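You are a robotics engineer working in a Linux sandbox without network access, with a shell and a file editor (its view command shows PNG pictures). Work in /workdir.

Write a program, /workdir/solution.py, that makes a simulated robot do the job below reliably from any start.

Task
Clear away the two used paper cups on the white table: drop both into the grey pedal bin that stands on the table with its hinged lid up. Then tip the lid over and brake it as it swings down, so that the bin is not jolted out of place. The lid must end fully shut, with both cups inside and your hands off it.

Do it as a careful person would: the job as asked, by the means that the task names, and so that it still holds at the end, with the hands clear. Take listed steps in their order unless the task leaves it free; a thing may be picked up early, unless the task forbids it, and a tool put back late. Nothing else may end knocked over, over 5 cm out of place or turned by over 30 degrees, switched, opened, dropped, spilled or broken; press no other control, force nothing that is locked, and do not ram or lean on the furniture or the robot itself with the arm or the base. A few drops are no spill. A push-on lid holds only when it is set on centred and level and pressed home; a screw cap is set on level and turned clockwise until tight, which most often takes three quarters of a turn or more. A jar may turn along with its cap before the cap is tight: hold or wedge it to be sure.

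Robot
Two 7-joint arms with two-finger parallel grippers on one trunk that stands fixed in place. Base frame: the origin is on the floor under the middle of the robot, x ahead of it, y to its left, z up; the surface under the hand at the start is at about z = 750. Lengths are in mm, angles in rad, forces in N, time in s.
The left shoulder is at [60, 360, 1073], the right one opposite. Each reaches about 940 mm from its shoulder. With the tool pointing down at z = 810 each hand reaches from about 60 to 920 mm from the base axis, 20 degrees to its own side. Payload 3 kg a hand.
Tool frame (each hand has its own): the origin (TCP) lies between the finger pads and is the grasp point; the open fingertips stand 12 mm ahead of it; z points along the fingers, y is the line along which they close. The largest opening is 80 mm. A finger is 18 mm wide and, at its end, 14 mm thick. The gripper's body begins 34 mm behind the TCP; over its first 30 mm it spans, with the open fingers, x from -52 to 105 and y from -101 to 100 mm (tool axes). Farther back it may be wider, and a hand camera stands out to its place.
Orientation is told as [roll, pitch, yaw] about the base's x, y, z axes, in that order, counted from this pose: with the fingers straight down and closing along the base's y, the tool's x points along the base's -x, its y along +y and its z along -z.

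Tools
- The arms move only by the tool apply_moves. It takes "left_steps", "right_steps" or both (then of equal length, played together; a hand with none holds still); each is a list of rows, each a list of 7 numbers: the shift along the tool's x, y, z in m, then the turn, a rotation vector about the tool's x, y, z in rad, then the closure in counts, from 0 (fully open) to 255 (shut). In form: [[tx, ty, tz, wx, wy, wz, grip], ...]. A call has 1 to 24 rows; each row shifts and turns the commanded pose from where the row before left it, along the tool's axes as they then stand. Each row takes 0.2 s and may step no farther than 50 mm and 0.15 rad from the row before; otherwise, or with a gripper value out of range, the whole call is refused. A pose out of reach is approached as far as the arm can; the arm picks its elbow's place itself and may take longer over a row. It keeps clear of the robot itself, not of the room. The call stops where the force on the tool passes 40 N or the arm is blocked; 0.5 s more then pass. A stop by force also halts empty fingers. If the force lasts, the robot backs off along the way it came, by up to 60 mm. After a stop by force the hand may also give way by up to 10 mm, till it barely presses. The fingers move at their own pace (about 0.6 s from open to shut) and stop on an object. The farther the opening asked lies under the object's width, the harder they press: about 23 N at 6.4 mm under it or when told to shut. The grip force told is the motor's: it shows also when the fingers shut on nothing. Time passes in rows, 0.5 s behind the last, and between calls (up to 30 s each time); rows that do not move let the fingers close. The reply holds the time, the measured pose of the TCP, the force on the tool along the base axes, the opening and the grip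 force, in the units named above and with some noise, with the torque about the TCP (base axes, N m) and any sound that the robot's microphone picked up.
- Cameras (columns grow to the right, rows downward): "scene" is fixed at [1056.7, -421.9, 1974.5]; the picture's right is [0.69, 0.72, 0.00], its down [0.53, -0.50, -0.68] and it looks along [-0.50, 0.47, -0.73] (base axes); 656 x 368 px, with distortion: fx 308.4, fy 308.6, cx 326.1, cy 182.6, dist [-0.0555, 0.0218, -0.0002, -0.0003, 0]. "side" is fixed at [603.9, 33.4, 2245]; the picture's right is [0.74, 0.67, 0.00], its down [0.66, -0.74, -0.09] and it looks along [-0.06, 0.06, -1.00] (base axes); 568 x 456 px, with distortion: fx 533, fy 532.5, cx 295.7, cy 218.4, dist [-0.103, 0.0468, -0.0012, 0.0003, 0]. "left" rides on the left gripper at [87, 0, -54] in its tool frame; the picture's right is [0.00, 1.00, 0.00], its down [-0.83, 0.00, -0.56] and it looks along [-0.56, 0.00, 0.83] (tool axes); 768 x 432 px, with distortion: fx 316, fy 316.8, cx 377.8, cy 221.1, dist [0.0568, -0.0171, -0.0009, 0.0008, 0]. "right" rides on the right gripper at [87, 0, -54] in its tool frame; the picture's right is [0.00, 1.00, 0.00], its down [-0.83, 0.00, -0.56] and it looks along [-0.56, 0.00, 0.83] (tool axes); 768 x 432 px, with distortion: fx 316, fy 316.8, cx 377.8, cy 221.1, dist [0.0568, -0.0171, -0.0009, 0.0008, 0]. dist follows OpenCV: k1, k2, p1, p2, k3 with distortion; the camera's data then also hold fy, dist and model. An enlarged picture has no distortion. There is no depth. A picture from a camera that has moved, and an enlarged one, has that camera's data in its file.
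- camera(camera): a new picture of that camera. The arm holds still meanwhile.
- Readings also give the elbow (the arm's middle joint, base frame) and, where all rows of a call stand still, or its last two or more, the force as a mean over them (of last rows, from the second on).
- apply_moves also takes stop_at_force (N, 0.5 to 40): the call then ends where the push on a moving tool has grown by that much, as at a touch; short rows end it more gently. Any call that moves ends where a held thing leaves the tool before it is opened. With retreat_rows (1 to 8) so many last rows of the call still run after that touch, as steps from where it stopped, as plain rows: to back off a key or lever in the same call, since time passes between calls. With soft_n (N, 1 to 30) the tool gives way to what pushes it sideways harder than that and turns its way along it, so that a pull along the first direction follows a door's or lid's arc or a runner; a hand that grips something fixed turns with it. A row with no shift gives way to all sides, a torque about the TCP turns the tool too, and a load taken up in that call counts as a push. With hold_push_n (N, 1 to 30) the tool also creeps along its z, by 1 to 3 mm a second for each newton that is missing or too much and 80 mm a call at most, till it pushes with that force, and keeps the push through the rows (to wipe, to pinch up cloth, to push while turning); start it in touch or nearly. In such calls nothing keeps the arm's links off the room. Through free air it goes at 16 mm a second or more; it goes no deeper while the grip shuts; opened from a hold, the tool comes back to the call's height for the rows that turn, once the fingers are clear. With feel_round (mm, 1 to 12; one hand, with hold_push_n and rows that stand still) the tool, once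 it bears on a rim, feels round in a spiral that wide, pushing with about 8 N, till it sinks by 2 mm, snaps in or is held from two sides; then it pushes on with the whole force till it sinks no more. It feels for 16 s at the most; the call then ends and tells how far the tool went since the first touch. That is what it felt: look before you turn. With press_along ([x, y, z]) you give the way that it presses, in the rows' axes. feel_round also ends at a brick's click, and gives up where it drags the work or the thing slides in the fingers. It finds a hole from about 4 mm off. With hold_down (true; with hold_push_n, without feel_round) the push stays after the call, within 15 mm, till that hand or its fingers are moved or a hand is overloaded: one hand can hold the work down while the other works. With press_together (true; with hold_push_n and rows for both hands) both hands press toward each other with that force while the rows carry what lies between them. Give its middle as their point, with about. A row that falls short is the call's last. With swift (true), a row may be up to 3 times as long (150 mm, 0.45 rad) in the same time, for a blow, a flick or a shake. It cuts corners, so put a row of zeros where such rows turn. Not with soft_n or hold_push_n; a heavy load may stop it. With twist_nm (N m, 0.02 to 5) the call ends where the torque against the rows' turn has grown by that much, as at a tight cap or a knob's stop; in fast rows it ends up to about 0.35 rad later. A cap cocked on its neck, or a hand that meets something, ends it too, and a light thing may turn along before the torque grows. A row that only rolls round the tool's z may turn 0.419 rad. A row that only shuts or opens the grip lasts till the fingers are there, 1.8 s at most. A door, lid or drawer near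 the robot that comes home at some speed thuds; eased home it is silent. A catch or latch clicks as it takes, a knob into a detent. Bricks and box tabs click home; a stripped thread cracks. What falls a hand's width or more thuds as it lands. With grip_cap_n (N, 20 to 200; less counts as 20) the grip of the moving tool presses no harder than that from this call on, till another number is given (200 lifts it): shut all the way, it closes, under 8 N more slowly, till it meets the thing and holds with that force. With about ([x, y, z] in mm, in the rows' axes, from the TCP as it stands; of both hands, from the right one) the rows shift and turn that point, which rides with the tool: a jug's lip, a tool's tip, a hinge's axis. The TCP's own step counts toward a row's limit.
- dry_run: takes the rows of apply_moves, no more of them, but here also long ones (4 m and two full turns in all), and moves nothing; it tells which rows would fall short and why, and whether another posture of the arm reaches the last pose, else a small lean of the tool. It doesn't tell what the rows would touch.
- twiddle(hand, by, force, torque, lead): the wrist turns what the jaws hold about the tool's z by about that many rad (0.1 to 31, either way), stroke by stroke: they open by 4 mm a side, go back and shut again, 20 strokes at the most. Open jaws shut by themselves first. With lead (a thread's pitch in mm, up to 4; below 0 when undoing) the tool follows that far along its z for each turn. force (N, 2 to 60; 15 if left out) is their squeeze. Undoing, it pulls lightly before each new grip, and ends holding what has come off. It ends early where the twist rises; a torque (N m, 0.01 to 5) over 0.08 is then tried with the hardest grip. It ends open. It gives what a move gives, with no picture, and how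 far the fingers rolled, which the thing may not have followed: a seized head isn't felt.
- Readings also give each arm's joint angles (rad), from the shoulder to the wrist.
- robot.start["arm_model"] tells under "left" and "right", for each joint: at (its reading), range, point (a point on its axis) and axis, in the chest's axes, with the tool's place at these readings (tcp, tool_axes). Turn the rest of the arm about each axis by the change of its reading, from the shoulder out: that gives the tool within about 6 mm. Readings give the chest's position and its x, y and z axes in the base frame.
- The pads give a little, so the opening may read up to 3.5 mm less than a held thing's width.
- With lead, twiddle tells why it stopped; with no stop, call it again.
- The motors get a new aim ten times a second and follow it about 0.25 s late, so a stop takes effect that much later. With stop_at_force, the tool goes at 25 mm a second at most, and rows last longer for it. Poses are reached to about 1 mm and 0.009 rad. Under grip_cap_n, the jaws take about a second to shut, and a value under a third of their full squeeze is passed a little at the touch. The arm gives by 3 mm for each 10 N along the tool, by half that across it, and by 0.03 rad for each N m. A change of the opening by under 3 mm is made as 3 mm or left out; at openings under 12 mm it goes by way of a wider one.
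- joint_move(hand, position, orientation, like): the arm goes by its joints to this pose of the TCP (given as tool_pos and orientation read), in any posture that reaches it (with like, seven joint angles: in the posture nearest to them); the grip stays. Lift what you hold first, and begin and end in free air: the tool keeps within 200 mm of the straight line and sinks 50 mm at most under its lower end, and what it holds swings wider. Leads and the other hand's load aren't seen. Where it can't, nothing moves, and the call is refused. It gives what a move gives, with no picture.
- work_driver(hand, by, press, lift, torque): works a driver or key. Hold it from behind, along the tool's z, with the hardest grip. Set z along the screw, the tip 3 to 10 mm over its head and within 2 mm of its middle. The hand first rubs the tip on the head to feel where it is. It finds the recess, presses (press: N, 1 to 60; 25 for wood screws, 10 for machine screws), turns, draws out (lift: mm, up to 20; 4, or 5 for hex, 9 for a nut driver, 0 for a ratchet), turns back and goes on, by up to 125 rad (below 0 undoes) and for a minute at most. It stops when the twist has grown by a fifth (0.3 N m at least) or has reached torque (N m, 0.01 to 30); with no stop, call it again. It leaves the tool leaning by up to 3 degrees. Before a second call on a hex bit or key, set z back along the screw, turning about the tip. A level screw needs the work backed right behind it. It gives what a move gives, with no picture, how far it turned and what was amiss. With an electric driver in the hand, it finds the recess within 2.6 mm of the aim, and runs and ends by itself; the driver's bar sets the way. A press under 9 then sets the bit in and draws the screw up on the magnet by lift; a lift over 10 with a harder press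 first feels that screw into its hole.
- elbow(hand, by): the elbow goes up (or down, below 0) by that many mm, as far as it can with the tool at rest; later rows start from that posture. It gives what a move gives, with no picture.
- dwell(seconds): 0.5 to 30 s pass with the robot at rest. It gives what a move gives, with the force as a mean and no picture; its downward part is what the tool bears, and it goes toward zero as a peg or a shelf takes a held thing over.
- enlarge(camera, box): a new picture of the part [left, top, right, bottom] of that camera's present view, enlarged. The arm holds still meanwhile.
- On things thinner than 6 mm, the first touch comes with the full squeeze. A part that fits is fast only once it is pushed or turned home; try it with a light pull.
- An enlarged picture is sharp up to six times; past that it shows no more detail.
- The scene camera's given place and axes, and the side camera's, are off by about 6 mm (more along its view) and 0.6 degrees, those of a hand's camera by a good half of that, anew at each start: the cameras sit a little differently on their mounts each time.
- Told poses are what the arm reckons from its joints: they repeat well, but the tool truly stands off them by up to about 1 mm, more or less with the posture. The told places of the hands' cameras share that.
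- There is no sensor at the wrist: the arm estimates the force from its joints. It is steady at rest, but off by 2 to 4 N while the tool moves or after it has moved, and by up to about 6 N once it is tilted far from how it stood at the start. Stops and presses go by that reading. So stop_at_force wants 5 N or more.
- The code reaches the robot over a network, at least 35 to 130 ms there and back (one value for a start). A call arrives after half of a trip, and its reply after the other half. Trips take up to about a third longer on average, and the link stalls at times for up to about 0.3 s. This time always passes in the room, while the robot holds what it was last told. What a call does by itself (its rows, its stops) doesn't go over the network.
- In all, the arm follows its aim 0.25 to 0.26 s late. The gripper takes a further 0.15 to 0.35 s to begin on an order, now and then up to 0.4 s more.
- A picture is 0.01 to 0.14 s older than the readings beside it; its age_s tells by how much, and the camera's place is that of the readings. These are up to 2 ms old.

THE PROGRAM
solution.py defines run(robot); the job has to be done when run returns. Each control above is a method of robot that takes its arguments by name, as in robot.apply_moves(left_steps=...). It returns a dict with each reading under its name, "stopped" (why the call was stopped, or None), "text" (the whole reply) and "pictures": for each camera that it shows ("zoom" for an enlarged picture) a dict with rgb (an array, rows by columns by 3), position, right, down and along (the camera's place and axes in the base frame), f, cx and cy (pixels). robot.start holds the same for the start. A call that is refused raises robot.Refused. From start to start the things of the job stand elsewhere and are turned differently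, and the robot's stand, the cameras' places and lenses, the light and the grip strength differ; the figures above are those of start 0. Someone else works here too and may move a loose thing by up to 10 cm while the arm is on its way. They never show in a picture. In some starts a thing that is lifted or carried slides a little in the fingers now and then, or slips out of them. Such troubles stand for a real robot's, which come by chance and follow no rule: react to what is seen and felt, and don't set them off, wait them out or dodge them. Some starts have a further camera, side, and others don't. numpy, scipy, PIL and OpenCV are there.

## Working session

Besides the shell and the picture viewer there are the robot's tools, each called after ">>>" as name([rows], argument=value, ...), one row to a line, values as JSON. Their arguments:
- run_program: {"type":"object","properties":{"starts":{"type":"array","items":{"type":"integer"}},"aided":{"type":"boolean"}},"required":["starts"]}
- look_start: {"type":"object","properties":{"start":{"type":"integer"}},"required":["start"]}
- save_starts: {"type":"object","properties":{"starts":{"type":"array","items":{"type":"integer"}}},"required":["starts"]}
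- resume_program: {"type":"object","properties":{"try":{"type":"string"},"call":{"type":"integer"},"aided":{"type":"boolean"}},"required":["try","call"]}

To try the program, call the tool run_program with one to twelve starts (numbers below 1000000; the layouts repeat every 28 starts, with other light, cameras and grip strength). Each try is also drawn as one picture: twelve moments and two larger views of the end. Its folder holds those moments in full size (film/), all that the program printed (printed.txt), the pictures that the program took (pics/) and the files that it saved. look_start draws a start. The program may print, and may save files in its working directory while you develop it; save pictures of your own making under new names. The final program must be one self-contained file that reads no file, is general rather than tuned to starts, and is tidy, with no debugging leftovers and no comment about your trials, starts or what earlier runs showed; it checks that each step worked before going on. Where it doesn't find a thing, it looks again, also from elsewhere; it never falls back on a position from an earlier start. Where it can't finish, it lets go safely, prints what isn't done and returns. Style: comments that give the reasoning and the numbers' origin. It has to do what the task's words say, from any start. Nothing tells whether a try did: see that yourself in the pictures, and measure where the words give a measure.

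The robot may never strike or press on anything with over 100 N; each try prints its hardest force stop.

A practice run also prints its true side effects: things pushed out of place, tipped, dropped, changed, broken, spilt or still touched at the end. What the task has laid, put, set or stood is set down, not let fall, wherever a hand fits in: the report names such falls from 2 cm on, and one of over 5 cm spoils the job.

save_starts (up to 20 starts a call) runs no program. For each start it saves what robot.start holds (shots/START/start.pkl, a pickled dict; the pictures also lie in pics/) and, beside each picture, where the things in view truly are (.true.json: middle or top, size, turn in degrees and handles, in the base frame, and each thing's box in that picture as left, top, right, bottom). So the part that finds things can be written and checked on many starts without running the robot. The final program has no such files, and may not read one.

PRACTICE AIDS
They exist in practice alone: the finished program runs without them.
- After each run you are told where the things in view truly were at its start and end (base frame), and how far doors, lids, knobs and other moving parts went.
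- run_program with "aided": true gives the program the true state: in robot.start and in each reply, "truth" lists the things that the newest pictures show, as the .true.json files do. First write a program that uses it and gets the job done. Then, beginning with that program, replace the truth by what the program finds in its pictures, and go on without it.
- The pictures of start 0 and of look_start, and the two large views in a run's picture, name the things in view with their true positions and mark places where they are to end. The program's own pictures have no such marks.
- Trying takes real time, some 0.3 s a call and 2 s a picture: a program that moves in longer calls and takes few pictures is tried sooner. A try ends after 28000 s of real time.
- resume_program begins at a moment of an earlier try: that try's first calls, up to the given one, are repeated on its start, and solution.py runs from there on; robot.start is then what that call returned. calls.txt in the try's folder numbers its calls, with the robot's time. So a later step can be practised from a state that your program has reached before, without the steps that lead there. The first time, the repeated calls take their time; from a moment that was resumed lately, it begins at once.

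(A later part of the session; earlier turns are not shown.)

```bash
cd /workdir && ls && wc -l src/*.py && cat dev/build.sh && cat src/a_base.py src/b_plan.py
```

```text
dev
pics
runs
shots
solution.py
src
start0
  367 src/a_base.py
  418 src/b_plan.py
  423 src/c_see.py
  208 src/d_move.py
  333 src/e_job.py
 1749 total
#!/bin/bash
cd /workdir/src; python - <<'P'
import glob
open('/workdir/dev/sol.py','w').write('\n\n\n'.join(open(f).read().strip('\n') for f in sorted(glob.glob('[a-e]_*.py')))+'\n')
P
if [ "$1" == "final" ]; then cp /workdir/dev/sol.py /workdir/solution.py; elif [ -n "$1" ]; then cat /workdir/dev/sol.py /workdir/dev/$1 > /workdir/solution.py; fi
"""Put two paper cups into a pedal bin, then tip its lid over and ease it shut.

The cameras' pictures are matched against models of the bin and of a cup. Reach is tight and
the raised lid stands in the arms' way, so every motion is first tried on a model of the arms
and the room. A cup is pinched by its wall, lowered into the bin's mouth and let go. The lid's
tab is then taken loosely between the fingers: one finger tips the lid past its balance, the
other bears it as it swings down. Nothing is clamped, so the bin is neither pulled nor pushed.

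Lengths are in mm and angles in rad; places are in the base frame unless said otherwise.
"""
import itertools
from dataclasses import dataclass, replace

import cv2
import numpy as np
from scipy import ndimage
from scipy.sparse.csgraph import dijkstra
from scipy.spatial.transform import Rotation

HANDS = ("left", "right")
UP = np.array([0.0, 0.0, 1.0])
TOOL_DOWN = np.diag([-1.0, 1.0, -1.0])  # the tool's axes at orientation [0, 0, 0]
FULL_GAP = 80.0
FINGERTIP = 12.0  # how far the tips stand ahead of the TCP
CAMERA_AT = np.array([87.0, 0.0, -54.0])  # a hand's camera in its tool frame
CAMERA_PITCH = np.arctan2(0.56, 0.83)  # it looks this far toward the tool's -x

# The things' sizes, measured in enlarged pictures.
TABLE_Z = 750.0
CUP_HEIGHT, CUP_RIM_RADIUS, CUP_FOOT_RADIUS = 85.0, 36.0, 26.0
CUP_BOUND = 54.0  # the radius of a sphere round it
CUP_TAPER = np.arctan2(CUP_RIM_RADIUS - CUP_FOOT_RADIUS, CUP_HEIGHT)
BIN_RADIUS, BIN_MOUTH_RADIUS, BIN_TOP = 124.0, 115.0, TABLE_Z + 345.0
PEDAL = (126.0, 174.0), (-42.0, 42.0), (33.0, 41.0)  # ahead of the bin's foot, across, and up
HINGE_BACK, HINGE_Z = 125.0, BIN_TOP + 4.0  # the hinge, behind the bin's axis
LID_OPEN = np.radians(94.0)
# The lid's own frame: out from the hinge, along the hinge, and up through its top.
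LID_RADIUS, LID_UNDERSIDE, LID_EDGE_TOP, LID_DOME = 124.0, -2.5, 10.0, 20.0
TAB_END, TAB_HALF_WIDTH, TAB_UNDERSIDE, TAB_TOP = 270.0, 35.0, 0.0, 5.0


class Trouble(Exception):
    """A step did not work; the caller may look again and try anew."""


class Stopped(Trouble):
    """A motion ended early, as at a touch."""


class GiveUp(Exception):
    """Trying again would not help."""


# ---------------------------------------------------------------------------- geometry
# All of these work on stacks of vectors and matrices as well.

def norm(v):
    return np.linalg.norm(v, axis=-1)


def dot(a, b):
    return (a * b).sum(-1)


def unit(v):
    v = np.asarray(v, float)
    return v / np.maximum(norm(v), 1e-12)[..., None]


def times(number, vector):
    return np.asarray(number, float)[..., None] * vector


def level(angle):
    """The level unit vector with this heading."""
    angle = np.asarray(angle, float)
    return np.stack([np.cos(angle), np.sin(angle), 0 * angle], -1)


def around(count):
    return np.arange(count) * 2 * np.pi / count


def grid(*values):
    """All combinations of the values, one flat array for each."""
    return [g.ravel() for g in np.meshgrid(*values, indexing="ij")]


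def ring(radius, z, count=48):
    return radius * level(around(count)) + z * UP


def plane(step, z):
    """A level grid over all that the arms could reach, and half a metre more."""
    x, y = np.meshgrid(np.arange(100, 1550, step), np.arange(-1450, 1450, step), indexing="ij")
    return np.stack([x, y, np.full(x.shape, z)], -1)


def on_table(table, points):
    """How far the points lie inside the table's outline, seen from above."""
    inward = unit((table.mean(0) - (table + np.roll(table, 1, 0)) / 2))
    return (points[..., :2] @ inward.T - dot(table, inward)).min(-1)


def turn(axis, angle):
    x, y, z = axis
    k = np.array([[0, -z, y], [z, 0, -x], [-y, x, 0]])
    angle = np.asarray(angle, float)[..., None, None]
    return np.eye(3) + np.sin(angle) * k + (1 - np.cos(angle)) * (k @ k)


def turned(rotation, v):
    return (rotation @ np.asarray(v, float)[..., None])[..., 0]


def inverse(rotation):
    return np.swapaxes(rotation, -1, -2)


def tool_axes(pointing, closing):
    """The tool's axes (as columns) for fingers that point and close along these lines."""
    z = unit(pointing)
    x = unit(np.cross(closing, z))
    return np.stack([x, np.cross(z, x), z], -1)


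def angle_about(axis, a, b):
    return np.arctan2(dot(np.cross(a, b), axis), dot(a, b) - dot(a, axis) * dot(b, axis))


def two_turns(outer, inner, p, q, branch):
    """Angles about two crossing axes that take p to q (Paden and Kahan); NaN if none do."""
    c = outer @ inner
    a = (dot(q, outer) - c * dot(p, inner)) / (1 - c * c)
    b = (dot(p, inner) - c * dot(q, outer)) / (1 - c * c)
    rest = (dot(p, p) - a * a - b * b - 2 * a * b * c) / (1 - c * c)
    rest = branch * np.sqrt(np.where(rest >= 0, rest, np.nan))
    between = times(a, outer) + times(b, inner) + times(rest, np.cross(outer, inner))
    return angle_about(outer, between, q), angle_about(inner, p, between)


# ---------------------------------------------------------------------------- the things

@dataclass(frozen=True)
class Bin:
    x: float
    y: float
    heading: float  # from its axis toward the pedal
    lid: float = LID_OPEN

    @property
    def foot(self):
        return np.array([self.x, self.y, TABLE_Z])

    @property
    def front(self):
        return level(self.heading)

    @property
    def hinge(self):
        return np.array([self.x, self.y, HINGE_Z]) - HINGE_BACK * self.front

    def lid_axes(self, angle):
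        out = times(np.cos(angle), self.front) + times(np.sin(angle), UP)
        along = np.broadcast_to(np.cross(UP, self.front), out.shape)
        return np.stack([out, along, np.cross(out, along)], -1)

    def on_lid(self, points):
        return self.hinge + np.asarray(points) @ self.lid_axes(self.lid).T

    def body_distance(self, points):
        """To the body or its pedal; below 0 inside the body."""
        local = (points - self.foot) @ turn(UP, self.heading)
        out, over = norm(local[..., :2]) - BIN_RADIUS, points[..., 2] - BIN_TOP
        body = np.hypot(np.maximum(out, 0), np.maximum(over, 0)) + np.minimum(
            np.maximum(out, over), 0)
        return np.minimum(body, norm(local - np.clip(local, *np.transpose(PEDAL))))

    def lid_distance(self, points, angle):
        """Points are (..., n, 3); the lid's angle is one number or (...)."""
        out, along, up = np.moveaxis((points - self.hinge) @ self.lid_axes(angle), -1, 0)
        radius = np.hypot(out - HINGE_BACK, along)
        top = LID_EDGE_TOP + LID_DOME * np.sqrt(np.maximum(1 - (radius / LID_RADIUS) ** 2, 0))
        disc = np.hypot(np.maximum(radius - LID_RADIUS, 0), up - np.clip(up, LID_UNDERSIDE, top))
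        tab = np.sqrt((out - np.clip(out, HINGE_BACK, TAB_END)) ** 2
                      + np.maximum(np.abs(along) - TAB_HALF_WIDTH, 0) ** 2
                      + (up - np.clip(up, TAB_UNDERSIDE, TAB_TOP)) ** 2)
        return np.minimum(disc, tab)

    def lid_hides(self, points, eye, margin):
        """Whether the lid, taken as an ellipsoid, lies between the points and the eye."""
        size = np.array([LID_RADIUS, LID_RADIUS, 20.0]) + margin
        a, b = (((p - self.hinge) @ self.lid_axes(self.lid) - [HINGE_BACK, 0, 8]) / size
                for p in (points, eye))
        return norm(a + times(np.clip(dot(a, a - b) / dot(a - b, a - b), 0, 1), b - a)) < 1

    def hides(self, points, eye, margin):
        """Whether the body or the lid does."""
        a, ray = (points - self.foot)[..., :2], (eye - points)[..., :2]
        low = (BIN_TOP + margin - points[..., 2]) / np.maximum(eye[2] - points[..., 2], 1)
        nearest = a + times(np.clip(-dot(a, ray) / dot(ray, ray), 0, low.clip(0, 1)), ray)
        return ((norm(nearest) < BIN_RADIUS + margin) & (low > 0)) | self.lid_hides(
            points, eye, margin)


@dataclass(frozen=True)
class Cup:
    x: float
    y: float
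    stance: str = "upright"  # or "lying" or "upturned", as after a fall
    heading: float = 0.0  # of a lying cup's mouth
    score: float = 0.0  # how well it matched the pictures

    @property
    def middle(self):
        lying = self.stance == "lying"
        height = (CUP_RIM_RADIUS + CUP_FOOT_RADIUS) / 2 if lying else CUP_HEIGHT / 2
        return np.array([self.x, self.y, TABLE_Z + height])

    @property
    def axis(self):
        """From its foot to its mouth."""
        if self.stance == "lying":
            return np.cos(CUP_TAPER) * level(self.heading) + np.sin(CUP_TAPER) * UP
        return UP if self.stance == "upright" else -UP

    def away(self, other):
        return float(np.hypot(self.x - other.x, self.y - other.y))


# ---------------------------------------------------------------------------- an arm

class Arm:
    """One arm's kinematics, from robot.start["arm_model"], and spheres that cover it."""

    # x, y, z, radius in the tool frame: the gripper's body with its front edges, the block on
    # its back, the camera with its bracket, and the flange with its handle.
    HAND = np.array(
        [[0, y, -68, 36] for y in (-68, -34, 0, 34, 68)]
        + [[x, y, -46, 13] for x in (-13, 13) for y in (-89, -60, -30, 0, 30, 60, 89)]
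        + [[-36, y, z, 17] for y in (-9, 9) for z in (-49, -68)]
        + [[90, 0, -62, 31], [58, 0, -92, 24], [0, 0, -135, 52],
           [0, -62, -125, 34], [0, 62, -125, 34]], float)
    STRETCHED = 0.47  # the elbow's angle with the wrist farthest from the shoulder

    def __init__(self, start, hand):
        model = start["arm_model"][hand]
        chest, origin = np.array(start["chest axes"]).T, np.array(start["chest position"])
        self.hand = hand
        self.at = np.array(model["at"])
        self.low, self.high = np.array(model["range"]).T
        self.points = np.array(model["point"]) @ chest.T + origin
        self.axes = unit(np.array(model["axis"]) @ chest.T)
        self.tcp = chest @ model["tcp"] + origin
        _, closing, pointing = np.array(model["tool_axes"]) @ chest.T
        self.tool = tool_axes(pointing, closing)
        self.shoulder = self.points[0]
        self.link_spheres = self._cover_links()
        self.link_count = sum(len(s) for s in self.link_spheres.values())
        self.radii = np.concatenate([s[:, 3] for s in self.link_spheres.values()]
                                    + [self.HAND[:, 3], [10, 10, 14, 14]])

    def _cover_links(self):
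        """The links are 110 to 120 mm thick; the forearm runs beside its own axis."""
        shoulder, _, upper, elbow, wrist, _, flange = self.points
        side = unit(np.cross(upper - shoulder, elbow - upper))
        fore = self.axes[4] * np.sign(self.axes[4] @ (wrist - elbow))
        bulge = turn(self.axes[4], self.at[4]) @ side
        z = self.tool[:, 2]
        spheres = {
            1: [(shoulder + s * self.axes[1], 62) for s in (-70, 70)]
            + [(shoulder + t * (upper - shoulder), 62) for t in (0.3, 0.55)],
            2: [(shoulder + 0.8 * (upper - shoulder), 62)]
            + [(elbow + s * side, 62) for s in (-55, 55)],
            3: [(wrist - 280 * fore, 64)],
            4: [(wrist - back * fore + out * bulge, radius) for back, out, radius in
                ((215, 10, 62), (150, 65, 50), (80, 85, 45), (0, 72, 60), (0, 0, 60))],
            5: [(flange - back * z, 56) for back in (85, 140)]}
        return {link: np.array([[*c, r] for c, r in s]) for link, s in spheres.items()}

    def links(self, q):
        """How each link has turned and shifted from where the model has it."""
        rotation, shift, moved = np.eye(3), np.zeros(3), []
        for j in range(7):
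            step = turn(self.axes[j], q[..., j] - self.at[j])
            shift = shift + turned(rotation, self.points[j] - step @ self.points[j])
            rotation = rotation @ step
            moved.append((rotation, shift))
        return moved

    def pose(self, q):
        rotation, shift = self.links(q)[6]
        return rotation @ self.tcp + shift, rotation @ self.tool

    def spheres(self, q, gap):
        """Centres: the links first, then the hand, and last four for the fingers."""
        moved = self.links(q)
        fingers = [[0, s * (gap / 2 + out), z] for out, z in ((7, 3), (13, -18)) for s in (-1, 1)]
        hand = np.vstack([self.HAND[:, :3], fingers]) @ self.tool.T + self.tcp
        parts = [(link, s[:, :3]) for link, s in self.link_spheres.items()] + [(6, hand)]
        return np.concatenate([centres @ inverse(moved[link][0]) + moved[link][1][..., None, :]
                               for link, centres in parts], -2)

    def slack(self, q):
        """How far a posture is from the joints' limits and from the stretched arm."""
        return np.minimum(np.minimum(q - self.low, self.high - q).min(-1),
                          q[..., 3] - self.STRETCHED)

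    def postures(self, positions, tools, samples=40):
        """Postures that reach the poses, and for each the number of its pose.

        The last joint's angle is sampled. The distance from shoulder to wrist then gives the
        elbow's angle, its direction the two wrist joints, and what remains the shoulder's three.
        """
        index, last = grid(np.arange(len(positions)),
                           np.linspace(self.low[6] + 0.15, self.high[6] - 0.15, samples))
        last = last - self.at[6]
        axes, elbow, wrist = self.axes, self.points[3], self.points[4]
        whole = tools[index] @ self.tool.T
        seen = turned(inverse(whole), self.shoulder - positions[index]) + self.tcp
        seen = turned(turn(axes[6], last), seen - self.points[6]) + self.points[6] - wrist
        upper, fore = (v - axes[3] * (v @ axes[3]) for v in (self.shoulder - elbow, wrist - elbow))
        cosine = (upper @ upper + fore @ fore - dot(seen, seen)) / (2 * norm(upper) * norm(fore))
        index, last, whole, seen, cosine = (
            a[np.abs(cosine) < 1] for a in (index, last, whole, seen, cosine))
        now = angle_about(axes[3], fore, upper)
        bend = now - np.sign(now) * np.arccos(cosine)
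        wanted = turned(turn(axes[3], -bend), self.shoulder - elbow) + elbow - wrist
        found = []
        for wrist_branch, shoulder_branch in itertools.product((1, -1), repeat=2):
            twist, nod = two_turns(axes[4], axes[5], seen, wanted, wrist_branch)
            rest = whole @ inverse(turn(axes[3], bend) @ turn(axes[4], twist)
                                   @ turn(axes[5], nod) @ turn(axes[6], last))
            swing, lean = two_turns(axes[0], axes[1], axes[2], rest @ axes[2], shoulder_branch)
< truncated lines 355-556 >
...n(plans) >= 40 and fixed[batch[0]] + posture_cost(q[batch[0]]) > min(
                p.cost for p in plans) - 0.3:
            break
        batch = batch[clearance(q[batch], 0, way[batch]) > least_room]
        if not len(batch):
            continue
        path = arm.follow(q[batch], positions[:, way[batch]], tools[:, way[batch]])
        free = clearance(path, slice(None), way[batch]).min(0)
        jump = np.abs(np.diff(path, axis=0)).max((0, 2))
        cost = (fixed[batch] + posture_cost(path).max(0) + 2 * jump
                + 2 * np.maximum(ample_room - free, 0) / (ample_room - least_room))
        good = (free > least_room) & (arm.slack(path).min(0) > 0.1) & (jump < 0.45)
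        plans += [Plan(hand, q[i], positions[:, way[i]], tools[:, way[i]], gaps[:, way[i]], c)
                  for i, c in zip(batch[good], cost[good])]
    return sorted(plans, key=lambda plan: plan.cost)


def cup_grips(cup):
    """Ways to hold a cup: positions, tool axes, the gap to come with, and costs."""
    if cup.stance == "upright":
        # The rim is only 8 mm narrower than the open jaws, so the wall is pinched instead,
        # 22 mm deep. With 50 mm of gap the inner finger goes down the cup's middle. A hand
        # that leans outward reaches farther; the light cup then tips into line with the jaws.
        heading, lean, sway, flip = grid(around(24), np.radians([0, 7, 20, 30, 38]),
                                         np.radians([0, -14, 14]), (1, -1))
        out, across = level(heading), level(heading + np.pi / 2)
        down = -times(np.cos(lean), UP) - times(np.sin(lean), out)
        pointing = times(np.cos(sway), down) + times(np.sin(sway), across)
        depth = 22 - 20 * np.abs(sway)
        positions = (cup.middle + times(CUP_HEIGHT / 2 - depth, UP)
                     + times(CUP_RIM_RADIUS - 1 - depth * np.tan(CUP_TAPER), out))
        closing = times(flip, np.cross(down, across))
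        costs = 3 * np.abs(lean - CUP_TAPER) + 2 * np.abs(sway)
        return positions, tool_axes(pointing, closing), 50.0, costs
    if cup.stance == "upturned":
        # Its foot is narrow enough to be taken between the jaws.
        heading, sway = grid(around(24), np.radians([0, -15, 15, -30, 30]))
        tools = tool_axes(times(np.tan(sway), level(heading)) - UP, level(heading + np.pi / 2))
        return np.tile(cup.middle + 26 * UP, (len(tools), 1)), tools, FULL_GAP, 2 * np.abs(sway)
    # A lying cup is best taken round its middle, with the palm along its sloping top. Where
    # things are in the way it is taken nearer an end; the foot is narrow enough for the jaws to
    # come askew and turn it into line. Rolled by over 20 degrees, a finger would meet the table.
    flip, sway, roll, footward, skew = grid((1, -1), np.radians([13, 0, -15, -30, -45, 25, 38, 52]),
                                            np.radians([0, -10, 10, -20, 20]), (-28, 0, 12, 24),
                                            np.radians([0, -12, 12, -24, 24]))
    positions = cup.middle - times(footward, cup.axis) + 5 * UP
    tools = tool_axes(times(np.tan(sway), level(cup.heading + skew)) - UP,
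                      times(flip, level(cup.heading + skew + np.pi / 2)))
    top = np.linspace(cup.middle - CUP_HEIGHT / 2 * cup.axis + CUP_FOOT_RADIUS * UP,
                      cup.middle + CUP_HEIGHT / 2 * cup.axis + CUP_RIM_RADIUS * UP, 9)
    palm = norm(((top - positions[:, None]) @ tools)[:, :, None] - Arm.HAND[:, :3]) - Arm.HAND[:, 3]
    fits = (palm.min((1, 2)) > 1) & (np.degrees(np.abs(skew)) < footward.clip(0) + 1)
    costs = 2 * np.abs(sway - 2 * CUP_TAPER) + 3 * np.abs([roll, skew, footward / 100]).sum(0)
    return positions[fits], (tools @ turn([1, 0, 0], roll))[fits], FULL_GAP, costs[fits]


def close_clearance(room, hand, thing, gap, path):
    """For a hand at a cup, or with one at the bin: the fingers get a smaller margin."""
    tips = room.arms[hand].spheres(path, gap)[..., -4:, :]
    beside = np.min([room.clutter_distance(tips), room.bin.body_distance(tips),
                     room.bin.lid_distance(tips, room.bin.lid)], (0, -1))
    return np.minimum(room.clearance(hand, path, gap, touching=thing), beside - 5)


def plan_picks(room, hand, cup):
    """Along the fingers to the grip: from where the hand's camera sees all round the cup, by
    way of the middle step, where the fingertips are 12 mm short of it."""
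    positions, tools, gap, costs = cup_grips(cup)
    back = np.array([110, 78, 46, 23, 0])
    positions = positions - back[:, None, None] * tools[..., 2]
    return best_plans(room, hand, positions, np.broadcast_to(tools, (len(back), *tools.shape)),
                      np.full(positions.shape[:2], gap), costs,
                      lambda path, *_: close_clearance(room, hand, cup, gap, path), 10.0)


def load_after(plan, cup):
    """Where the cup's middle will be in the tool frame."""
    load = (cup.middle - plan.positions[-1]) @ plan.tools[-1]
    if cup.stance == "upright":  # the pinch brings its wall into line with the jaws
        load[1:] = 30 * np.sign(load[1]), 24
    return load


def plan_drops(room, hand, load):
    """From above the bin down to where the cup's foot is in the mouth, or just over it.

    The cup's middle stays within 60 mm of the bin's axis, so that even a tumbling cup passes
    inside the rim. A hand that leans away from its shoulder reaches farther, and one that
    veers to a side gets round the lid.
    """
    toward = np.arctan2(*(room.bin.foot - room.arms[hand].shoulder)[1::-1])
    shifts = np.vstack([np.zeros(3), ring(30, 0, 6), ring(60, 0, 10)])
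    spin, lean, veer, shift, sink = grid(around(12), np.radians([0, 15, 30, 45, 60, 75]),
                                         np.radians([0, -35, 35, -70, 70]),
                                         np.arange(len(shifts)), (25, -5, -35))
    costs = 1.5 * lean + 0.3 * np.abs(veer) + 0.012 * norm(shifts[shift]) + 0.02 * (25 - sink)
    order = np.argsort(costs)
    plans = []
    for i in np.array_split(order[((lean > 0) | (veer == 0))[order]], 16):
        if plans and min(plan.cost for plan in plans) < costs[i[0]] + 1.2:
            break
        tools = (turn(UP, toward + veer[i]) @ turn([0, -1, 0], lean[i]) @ turn(UP, spin[i])
                 @ TOOL_DOWN)
        middle = (room.bin.foot * [1, 1, 0] + shifts[shift[i]]
                  + times(BIN_TOP + CUP_HEIGHT / 2 - sink[i], UP))
        positions = middle - tools @ load + times(np.linspace(sink[i] + 50, 0, 3), UP)
        plans += best_plans(room, hand, positions, np.broadcast_to(tools, (3, *tools.shape)),
                            np.zeros(positions.shape[:2]), costs[i],
                            lambda path, *_: close_clearance(room, hand, room.bin, 60, path), 15.0)
    return sorted(plans, key=lambda plan: plan.cost)


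def plan_relay(room, hand, cup, load, table):
    """Ways to set a held cup down on a free spot from which the other hand can take it."""
    spots = plane(50.0, TABLE_Z + 15)
    free = np.min([on_table(table, spots), room.clutter_distance(spots),
                   room.bin.body_distance(spots) - 30]
                  + [norm(spots - other.middle) - 50 for other in room.cups if other is not cup], 0)
    # The hand is 200 mm wide; beyond room for that, nearness to both arms decides.
    reach = np.max([norm(spots - arm.shoulder) for arm in room.arms.values()], 0)
    costs = reach - 5 * np.minimum(free, 120)
    for x, y, _ in spots[free > 70][np.argsort(costs[free > 70])[:24:2]]:
        there = replace(cup, x=x, y=y)
        # Setting down is taking, played with the cup as it now sits in the fingers.
        plans = [plan for plan in plan_picks(room, hand, there)
                 if norm((there.middle - plan.positions[-1]) @ plan.tools[-1] - load) < 6]
        if plans and plan_picks(room, HANDS[hand == "left"], there):
            return plans
    return []


# The swing of the lid, step by step: coming in, going round, and drawing back.
SWING_IN, SWING_ROUND, SWING_OUT = 4, 24, 3
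SWING_PLAY = 20.0  # free travel of the lid between the fingers: well over the error of sight
SWING_WEDGE = 9.0  # so far in, a fingertip leaning by 45 degrees has its face on the collar
TAB_ROOT = np.arcsin(TAB_HALF_WIDTH / LID_RADIUS)  # where the tab's side meets the disc
TAB_SIDE = TAB_END - HINGE_BACK - LID_RADIUS * np.cos(TAB_ROOT)  # the length of that side


def lid_edge(place):
    """The point of the lid's outline that lies this many mm from the middle of the tab's end."""
    down_side = np.abs(place) - TAB_HALF_WIDTH
    arc = TAB_ROOT + (down_side - TAB_SIDE) / LID_RADIUS
    on_disc = down_side > TAB_SIDE
    out = np.where(on_disc, HINGE_BACK + LID_RADIUS * np.cos(arc), TAB_END - down_side.clip(0))
    along = np.where(on_disc, LID_RADIUS * np.sin(arc), np.minimum(np.abs(place), TAB_HALF_WIDTH))
    return np.stack([out, np.sign(place) * along, 0 * out], -1)


def lid_hold(bin_, hold, done, back):
    """The tool's position, axes and gap, and the lid's angle, with the lid's edge in the jaws.

    hold: the place on the outline; the slant from which the hand comes, in the lid's plane;
    its lean out of that plane toward the lid's top; and which finger is the upper one.
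    done: the share of the swing that lies behind. back: how far the hand is drawn back.
    """
    place, slant, lean, flip = np.moveaxis(hold, -1, 0)
    edge = lid_edge(place)
    on_disc = np.clip((np.abs(place) - TAB_HALF_WIDTH) / TAB_SIDE, 0, 1)
    # The angle at which the lid rests on the lower finger. At both ends of the swing the lid
    # floats midway between the fingers.
    spare = SWING_PLAY / 2 / edge[..., 0]
    angle = (bin_.lid - spare) * (1 - done) - spare * done
    inward = -level(slant)
    pointing = times(np.cos(lean), inward) - times(np.sin(lean), UP)
    upper = times(np.cos(lean), UP) + times(np.sin(lean), inward)
    # The tab overhangs the bin by 21 mm. At the end the lower fingertip is 13 mm under it and
    # 8 mm off the bin (a little deeper at a corner); higher up it may go in by 5 mm more.
    overlap = 13 + 3 * np.abs(np.sin(slant)) + 5 * np.clip(angle / 0.4 - 0.6, 0, 1)
    # In the nook at the tab's root the finger's sides bear first, and the palm needs the room.
    overlap -= 9 * np.clip(1 - np.abs(np.abs(place) - TAB_HALF_WIDTH - TAB_SIDE) / TAB_SIDE, 0, 1)
    # The disc has no overhang: under it, only the fingertip's corner stays in to the end.
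    wedge = SWING_WEDGE + 40 * np.maximum(angle - 0.15, 0)
    overlap = np.where(on_disc == 1, np.minimum(overlap, wedge), overlap)
    # The upper fingertip stands over the dome, some 20 mm up, if the hand is on the disc or
    # leans over it.
    dome = np.maximum(on_disc * np.where(lean < 0, np.cos(lean) ** 4, 1), np.clip(lean / 0.5, 0, 1))
    underside = TAB_UNDERSIDE + on_disc * (LID_UNDERSIDE - TAB_UNDERSIDE)
    thickness = TAB_TOP + 17 * dome - underside + overlap * np.tan(np.abs(lean))
    gaps = np.minimum((SWING_PLAY + thickness) / np.cos(lean), FULL_GAP)
    tip = (edge + times(underside - overlap * np.tan(np.maximum(lean, 0)), UP)
           + times(overlap + gaps * np.maximum(-np.sin(lean), 0), inward))
    tcp = tip + times(gaps / 2, upper) - times(FINGERTIP + back, pointing)
    axes = bin_.lid_axes(angle)
    return (bin_.hinge + turned(axes, tcp), axes @ tool_axes(pointing, times(flip, upper)), gaps,
            np.clip(angle + spare * (1 - done), 0, None))


def plan_swings(room, hand, on_tab):
    """Ways to lead the lid down, ending on the tab or else on the disc's edge.

    The tab is the only part under which a finger fits once the lid is shut. Where the raised
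    tab is out of reach, the swing begins on the disc's edge and slides round.
    """
    def holds(places, slants, leans, done):
        place, slant, lean, flip = grid(places, np.radians(slants), np.radians(leans), (1, -1))
        # On the tab a slanting hand takes the corner; on the disc it slants off the radius.
        edge = lid_edge(place)
        slant = slant + np.arctan2(edge[:, 1], edge[:, 0] - HINGE_BACK)
        place = np.where(place == 0, TAB_HALF_WIDTH * np.clip(slant / 0.7, -1, 1), place)
        hold = np.stack([place, slant, lean, flip], -1)
        positions, tools, _, angles = lid_hold(room.bin, hold, done, 0.0)
        q, index = room.arms[hand].postures(positions, tools, 24)
        free = room.clearance(hand, q, touching=room.bin, lid=angles[index])
        return hold[np.unique(index[free > 8])]

    slants = [0, -20, 20, -40, 40, -55, 55, -68, 68, -80, 80, -90, 90]
    leans, on_disc = [0, -15, 15, -28, 28, -40], [-200, -150, -100, 100, 150, 200]
    first = np.vstack([holds([0], slants, leans, 0.0),
                       holds(on_disc, [0, -20, 20, -35, 35], leans, 0.0)])
    last = holds([0], slants, [0, 15, 28, 40], 1.0) if on_tab else holds(on_disc, [0], [45], 1.0)
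    i, j = grid(np.arange(len(first)), np.arange(len(last)))
    first, last = first[i], last[j]
    change = np.abs(last - first)
    slide = change[:, 0] * (np.abs([first[:, 0], last[:, 0]]).max(0) > TAB_HALF_WIDTH)
    # A straight, flat hold that stays the same all the way leaves the most room for error.
    costs = (0.3 * np.abs(first[:, 1]) + 0.6 * np.abs(last[:, 1]) + 0.6 * change[:, 1]
             + 1.3 * np.abs(first[:, 2]) + 1.3 * last[:, 2] + 0.5 * (slide > 0) + 0.004 * slide)
    order = np.argsort(costs)
    order = order[((change[:, 3] == 0) & (change[:, 1] < 1.2))[order]][:500]
    if not len(order):
        return []
    first, last, costs = first[order], last[order], costs[order]

    done = np.concatenate([np.zeros(SWING_IN), np.linspace(0, 1, SWING_ROUND + 1)[1:],
                           np.ones(SWING_OUT)])[:, None]
    back = np.concatenate([np.linspace(66, 0, SWING_IN), np.zeros(SWING_ROUND),
                           np.linspace(0, 48, SWING_OUT + 1)[1:]])[:, None]
    # The last hold is reached while the lid is still 15 degrees open.
    hold = first + times(np.clip(done / 0.8, 0, 1), last - first)
    positions, tools, gaps, angles = lid_hold(room.bin, hold, done, back)

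    def clearance(path, steps, ways):
        return room.clearance(hand, path, touching=room.bin, lid=angles[steps, ways])

    return best_plans(room, hand, positions, tools, gaps, costs, clearance, 8.0, 24.0)


def plan_views(room, hand, eyes, target):
    """Poses that put the hand's camera at one of these places, looking at the target."""
    index, roll = grid(np.arange(len(eyes)), around(8))
    along = unit(target - eyes[index])
    tools = (tool_axes(along, np.cross(along, [0.01, 0.0, 1.0])) @ turn(UP, roll)
             @ turn([0, 1, 0], CAMERA_PITCH))
    positions = eyes[index] - tools @ CAMERA_AT
    return best_plans(room, hand, np.stack([positions] * 2), np.stack([tools] * 2),
                      np.full((2, len(index)), FULL_GAP), 0.15 * index,
                      lambda path, *_: room.clearance(hand, path), 35.0, 60.0)
```

```bash
cd /workdir && sed -n 325,367p src/a_base.py && sed -n 1,185p src/b_plan.py
```

```text
            a[np.abs(cosine) < 1] for a in (index, last, whole, seen, cosine))
        now = angle_about(axes[3], fore, upper)
        bend = now - np.sign(now) * np.arccos(cosine)
        wanted = turned(turn(axes[3], -bend), self.shoulder - elbow) + elbow - wrist
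        found = []
        for wrist_branch, shoulder_branch in itertools.product((1, -1), repeat=2):
            twist, nod = two_turns(axes[4], axes[5], seen, wanted, wrist_branch)
            rest = whole @ inverse(turn(axes[3], bend) @ turn(axes[4], twist)
                                   @ turn(axes[5], nod) @ turn(axes[6], last))
            swing, lean = two_turns(axes[0], axes[1], axes[2], rest @ axes[2], shoulder_branch)
            rest = inverse(turn(axes[0], swing) @ turn(axes[1], lean)) @ rest
            roll = angle_about(axes[2], axes[1], rest @ axes[1])
            found.append(np.stack([swing, lean, roll, bend, twist, nod, last], -1) + self.at)
        centre = (self.low + self.high) / 2
        q = (np.concatenate(found) - centre + np.pi) % (2 * np.pi) - np.pi + centre
        usable = self.slack(q) > 0.1
        return q[usable], np.tile(index, 4)[usable]

    def follow(self, q, positions, tools):
        """The postures that rows lead to from q: the arm takes the least joint motion.

        Poses are (steps, ...) for one posture or for a stack of them. Where the arm could
        not keep up, the posture is NaN.
        """
        path = []
        for position, tool in zip(positions, tools):
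            for _ in range(3):
                moved = self.links(q)
                here, facing = moved[6][0] @ self.tcp + moved[6][1], moved[6][0] @ self.tool
                columns = []
                for (rotation, shift), axis, point in zip(moved, self.axes, self.points):
                    axis, lever = rotation @ axis, here - rotation @ point - shift
                    columns.append(np.concatenate([np.cross(axis, lever) / 1000, axis], -1))
                rates = np.stack(columns, -1)
                error = np.concatenate([(position - here) / 1000,
                                        np.cross(facing, tool, axis=-2).sum(-1) / 2], -1)
                weights = np.linalg.solve(rates @ inverse(rates) + 1e-5 * np.eye(6),
                                          error[..., None])
                q = q + np.clip((inverse(rates) @ weights)[..., 0], -0.3, 0.3)
            path.append(np.where(norm(error)[..., None] < 0.002, q, np.nan))


# ---------------------------------------------------------------------------- the room

class Room:
    """What the arms have to keep clear of."""

    # The robot's own frame, measured in the scene pictures: mast, head and the arms' feet.
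    FRAME = np.array([[-165, 0, z, 45] for z in range(800, 1500, 70)] + [[-120, 0, 1560, 125]]
                     + [[x, y, z, 90] for y in (-360, 360)
                        for x, z in ((-10, 780), (60, 800), (60, 900), (60, 1000))], float)
    # Other things on the table are kept on a grid that covers all that the arms can reach. It
    # is 165 mm high, which takes in bowls, mugs and jars.
    CELL, CORNER, CELLS = 15.0, np.array([150.0, -1350.0, TABLE_Z]), (64, 180, 12)

    def __init__(self, start):
        self.arms = {hand: Arm(start, hand) for hand in HANDS}
        self.joints = {}
        self.loads = dict.fromkeys(HANDS)  # the middle of a held cup, in the tool frame
        self.tried = []  # the hands and postures that the present step has been begun with
        self.bin = None
        self.cups = []
        self.clutter = np.full(self.CELLS, 500.0)  # distance to the nearest other thing

    def clutter_distance(self, points):
        cells = (points - self.CORNER) / self.CELL
        inside = np.clip(np.nan_to_num(cells), 0, np.array(self.CELLS) - 1)
        near = ndimage.map_coordinates(self.clutter, inside.reshape(-1, 3).T, order=1)
        return np.hypot(near.reshape(points.shape[:-1]), self.CELL * norm(cells - inside))

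    def clearance(self, hand, q, gap=FULL_GAP, touching=None, lid=None):
        """The least room around the arm in each posture (NaN counts as none).

        touching: the cup or bin that the fingers, or what they hold, are meant to reach.
        lid: the lid's angle, where it is not as last seen.
        """
        arm, other = self.arms[hand], self.arms[HANDS[hand == "left"]]
        centres, radii = arm.spheres(q, gap), arm.radii.copy()
        links = arm.link_count
        if touching is not None:
            centres, radii = centres[..., :-4, :], radii[:-4]
        elif self.loads[hand] is not None:
            position, tool = arm.pose(q)
            held = position + tool @ self.loads[hand]
            centres = np.concatenate([centres, held[..., None, :]], -2)
            radii = np.append(radii, CUP_BOUND)
        # The links get 15 mm more: joint_move meets a posture only to about 0.05 rad.
        radii[:links] += 15
        room = np.minimum(centres[..., 2] - TABLE_Z, self.clutter_distance(centres))
        if self.bin is not None:
            room = np.minimum(room, self.bin.body_distance(centres))
            room = np.minimum(room, self.bin.lid_distance(
                centres, self.bin.lid if lid is None else lid))
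        for cup in self.cups:
            if cup is not touching:
                room = np.minimum(room, norm(centres - cup.middle) - CUP_BOUND)
        least = (room - radii).min(-1)

        # Against the robot itself the larger spheres are enough, with 25 mm to spare, so that
        # it never finds a reason to choose a way of its own.
        large = np.flatnonzero(radii > 30)[2:]
        rest = np.vstack([self.FRAME, np.c_[other.spheres(self.joints[other.hand], FULL_GAP),
                                            other.radii][other.radii > 30]])
        moving = centres[..., large, :]
        apart = np.sqrt(np.abs(dot(moving, moving)[..., None] - 2 * moving @ rest[:, :3].T
                               + dot(rest[:, :3], rest[:, :3]))) - rest[:, 3]
        apart[..., 0, len(self.FRAME) - 8:len(self.FRAME)] = np.inf  # upper arm on its own foot
        least = np.minimum(least, (apart.min(-1) - radii[large]).min(-1) - 10)
        far = large[large >= links]
        folded = norm(centres[..., far, None, :] - centres[..., None, :5, :]) - radii[:5]
        least = np.minimum(least, (folded.min(-1) - radii[far]).min(-1) - 10)
        return np.nan_to_num(least, nan=-1000.0)

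    def route(self, hand, goal, gap, allowed=None):
        """Postures to pass on a clear way from the present one to the goal, or None.

        The shortest way through random postures is checked leg by leg; legs that fail are
        struck out and the search is repeated.
        """
        arm, start = self.arms[hand], self.joints[hand]
        ends = np.array([start, goal])
        at_ends = self.clearance(hand, ends, gap)

        def clear(q):
            # 40 mm in the open; less only next to an end that has less itself.
            wanted = (at_ends - 3 + 50 * norm(q[:, None] - ends)).min(-1).clip(None, 40)
            good = self.clearance(hand, q, gap) >= wanted
            return good if allowed is None else good & allowed(*arm.pose(q))

        def leg(a, b):
            return np.linspace(a, b, 2 + int(norm(b - a) / 0.04))

        if clear(leg(start, goal)).all():
            return [goal]
        rng = np.random.default_rng(0)
        for count in (500, 2500):
            q = start + times(rng.uniform(-0.2, 1.2, count).clip(0, 1), goal - start)
            q += times(rng.uniform(0.05, 0.8, count), rng.normal(size=(count, 7)))
            q = q[arm.slack(q) > 0.12]
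            q = np.vstack([ends, q[clear(q)][:500]])
            # Legs count by their square, so that short ones, likelier to be clear, come first.
            cost = norm(q[:, None] - q) ** 2 + 0.2
            checked = set()
            for _ in range(250):
                before = dijkstra(cost, indices=1, return_predecessors=True)[1]
                way = [0]
                while way[-1] > 1 or len(way) == 1:
                    way.append(before[way[-1]])
                if way[-1] < 0:
                    break
                blocked = False
                for a, b in set(zip(way, way[1:])) - checked:
                    checked.add((a, b))
                    if not clear(leg(q[a], q[b])).all():
                        cost[a, b] = cost[b, a] = 0  # no leg
                        blocked = True
                if not blocked:
                    way, short = list(q[way]), [start]
                    while len(way) > 1:
                        skip = next(i for i in range(len(way) - 1, 0, -1)
                                    if i == 1 or clear(leg(way[0], way[i])).all())
                        way = way[skip:]
                        short.append(way[0])
                    return short[1:]
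        return None


# ---------------------------------------------------------------------------- planning

@dataclass
class Plan:
    """Poses for the tool to pass in straight rows, and the posture to begin them in."""
    hand: str
    posture: np.ndarray
    positions: np.ndarray
    tools: np.ndarray
    gaps: np.ndarray
    cost: float

    def shifted(self, old, new, angle):
        """The same, for a thing that stands at new instead of old, turned by the angle."""
        rotation = turn(UP, angle)
        return replace(self, positions=new + (self.positions - old) @ rotation.T,
                       tools=rotation @ self.tools)


def best_plans(room, hand, positions, tools, gaps, costs, clearance, least_room, ample_room=45.0):
    """Ranks ways (steps, ways, ...) of moving the tool, each with the postures it allows.

    Costs have no unit. One stands for about 20 degrees of lean at a cup, for 0.5 rad of joint
    motion within one step, or for the loss of half the room between ample and least.
    """
    arm = room.arms[hand]
    ends = [set(arm.postures(positions[i], tools[i], 24)[1]) for i in (len(positions) // 2, -1)]
    ways = np.array(sorted(ends[0] & ends[1]), int)
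    q, index = arm.postures(positions[0, ways], tools[0, ways])
    way = ways[index]

    def posture_cost(q):
        # Away from the limits, and with the upper arm and forearm little twisted.
        return 6 * np.maximum(0.4 - arm.slack(q), 0) + 0.06 * (q[..., 2] ** 2 + q[..., 4] ** 2)

    # Reaching across to the other arm's side brings the arms close, and is done only at need.
    across = -positions[0, way, 1] * np.sign(arm.shoulder[1])
    fixed = costs[way] + 0.12 * norm(q - room.joints[hand]) + 0.006 * np.maximum(across - 100, 0)
    for tried, posture in room.tried:  # what has failed is not simply done again
        fixed += 1.5 * (tried == hand) * np.exp(-norm(q - posture) ** 2 / 2)
    order = np.argsort(fixed + posture_cost(q))
    plans = []
    for batch in np.split(order, range(400, len(order), 400))[:30]:
        if len(plans) >= 40 and fixed[batch[0]] + posture_cost(q[batch[0]]) > min(
                p.cost for p in plans) - 0.3:
            break
        batch = batch[clearance(q[batch], 0, way[batch]) > least_room]
        if not len(batch):
            continue
        path = arm.follow(q[batch], positions[:, way[batch]], tools[:, way[batch]])
        free = clearance(path, slice(None), way[batch]).min(0)
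        jump = np.abs(np.diff(path, axis=0)).max((0, 2))
        cost = (fixed[batch] + posture_cost(path).max(0) + 2 * jump
                + 2 * np.maximum(ample_room - free, 0) / (ample_room - least_room))
        good = (free > least_room) & (arm.slack(path).min(0) > 0.1) & (jump < 0.45)
        plans += [Plan(hand, q[i], positions[:, way[i]], tools[:, way[i]], gaps[:, way[i]], c)
                  for i, c in zip(batch[good], cost[good])]
    return sorted(plans, key=lambda plan: plan.cost)
```

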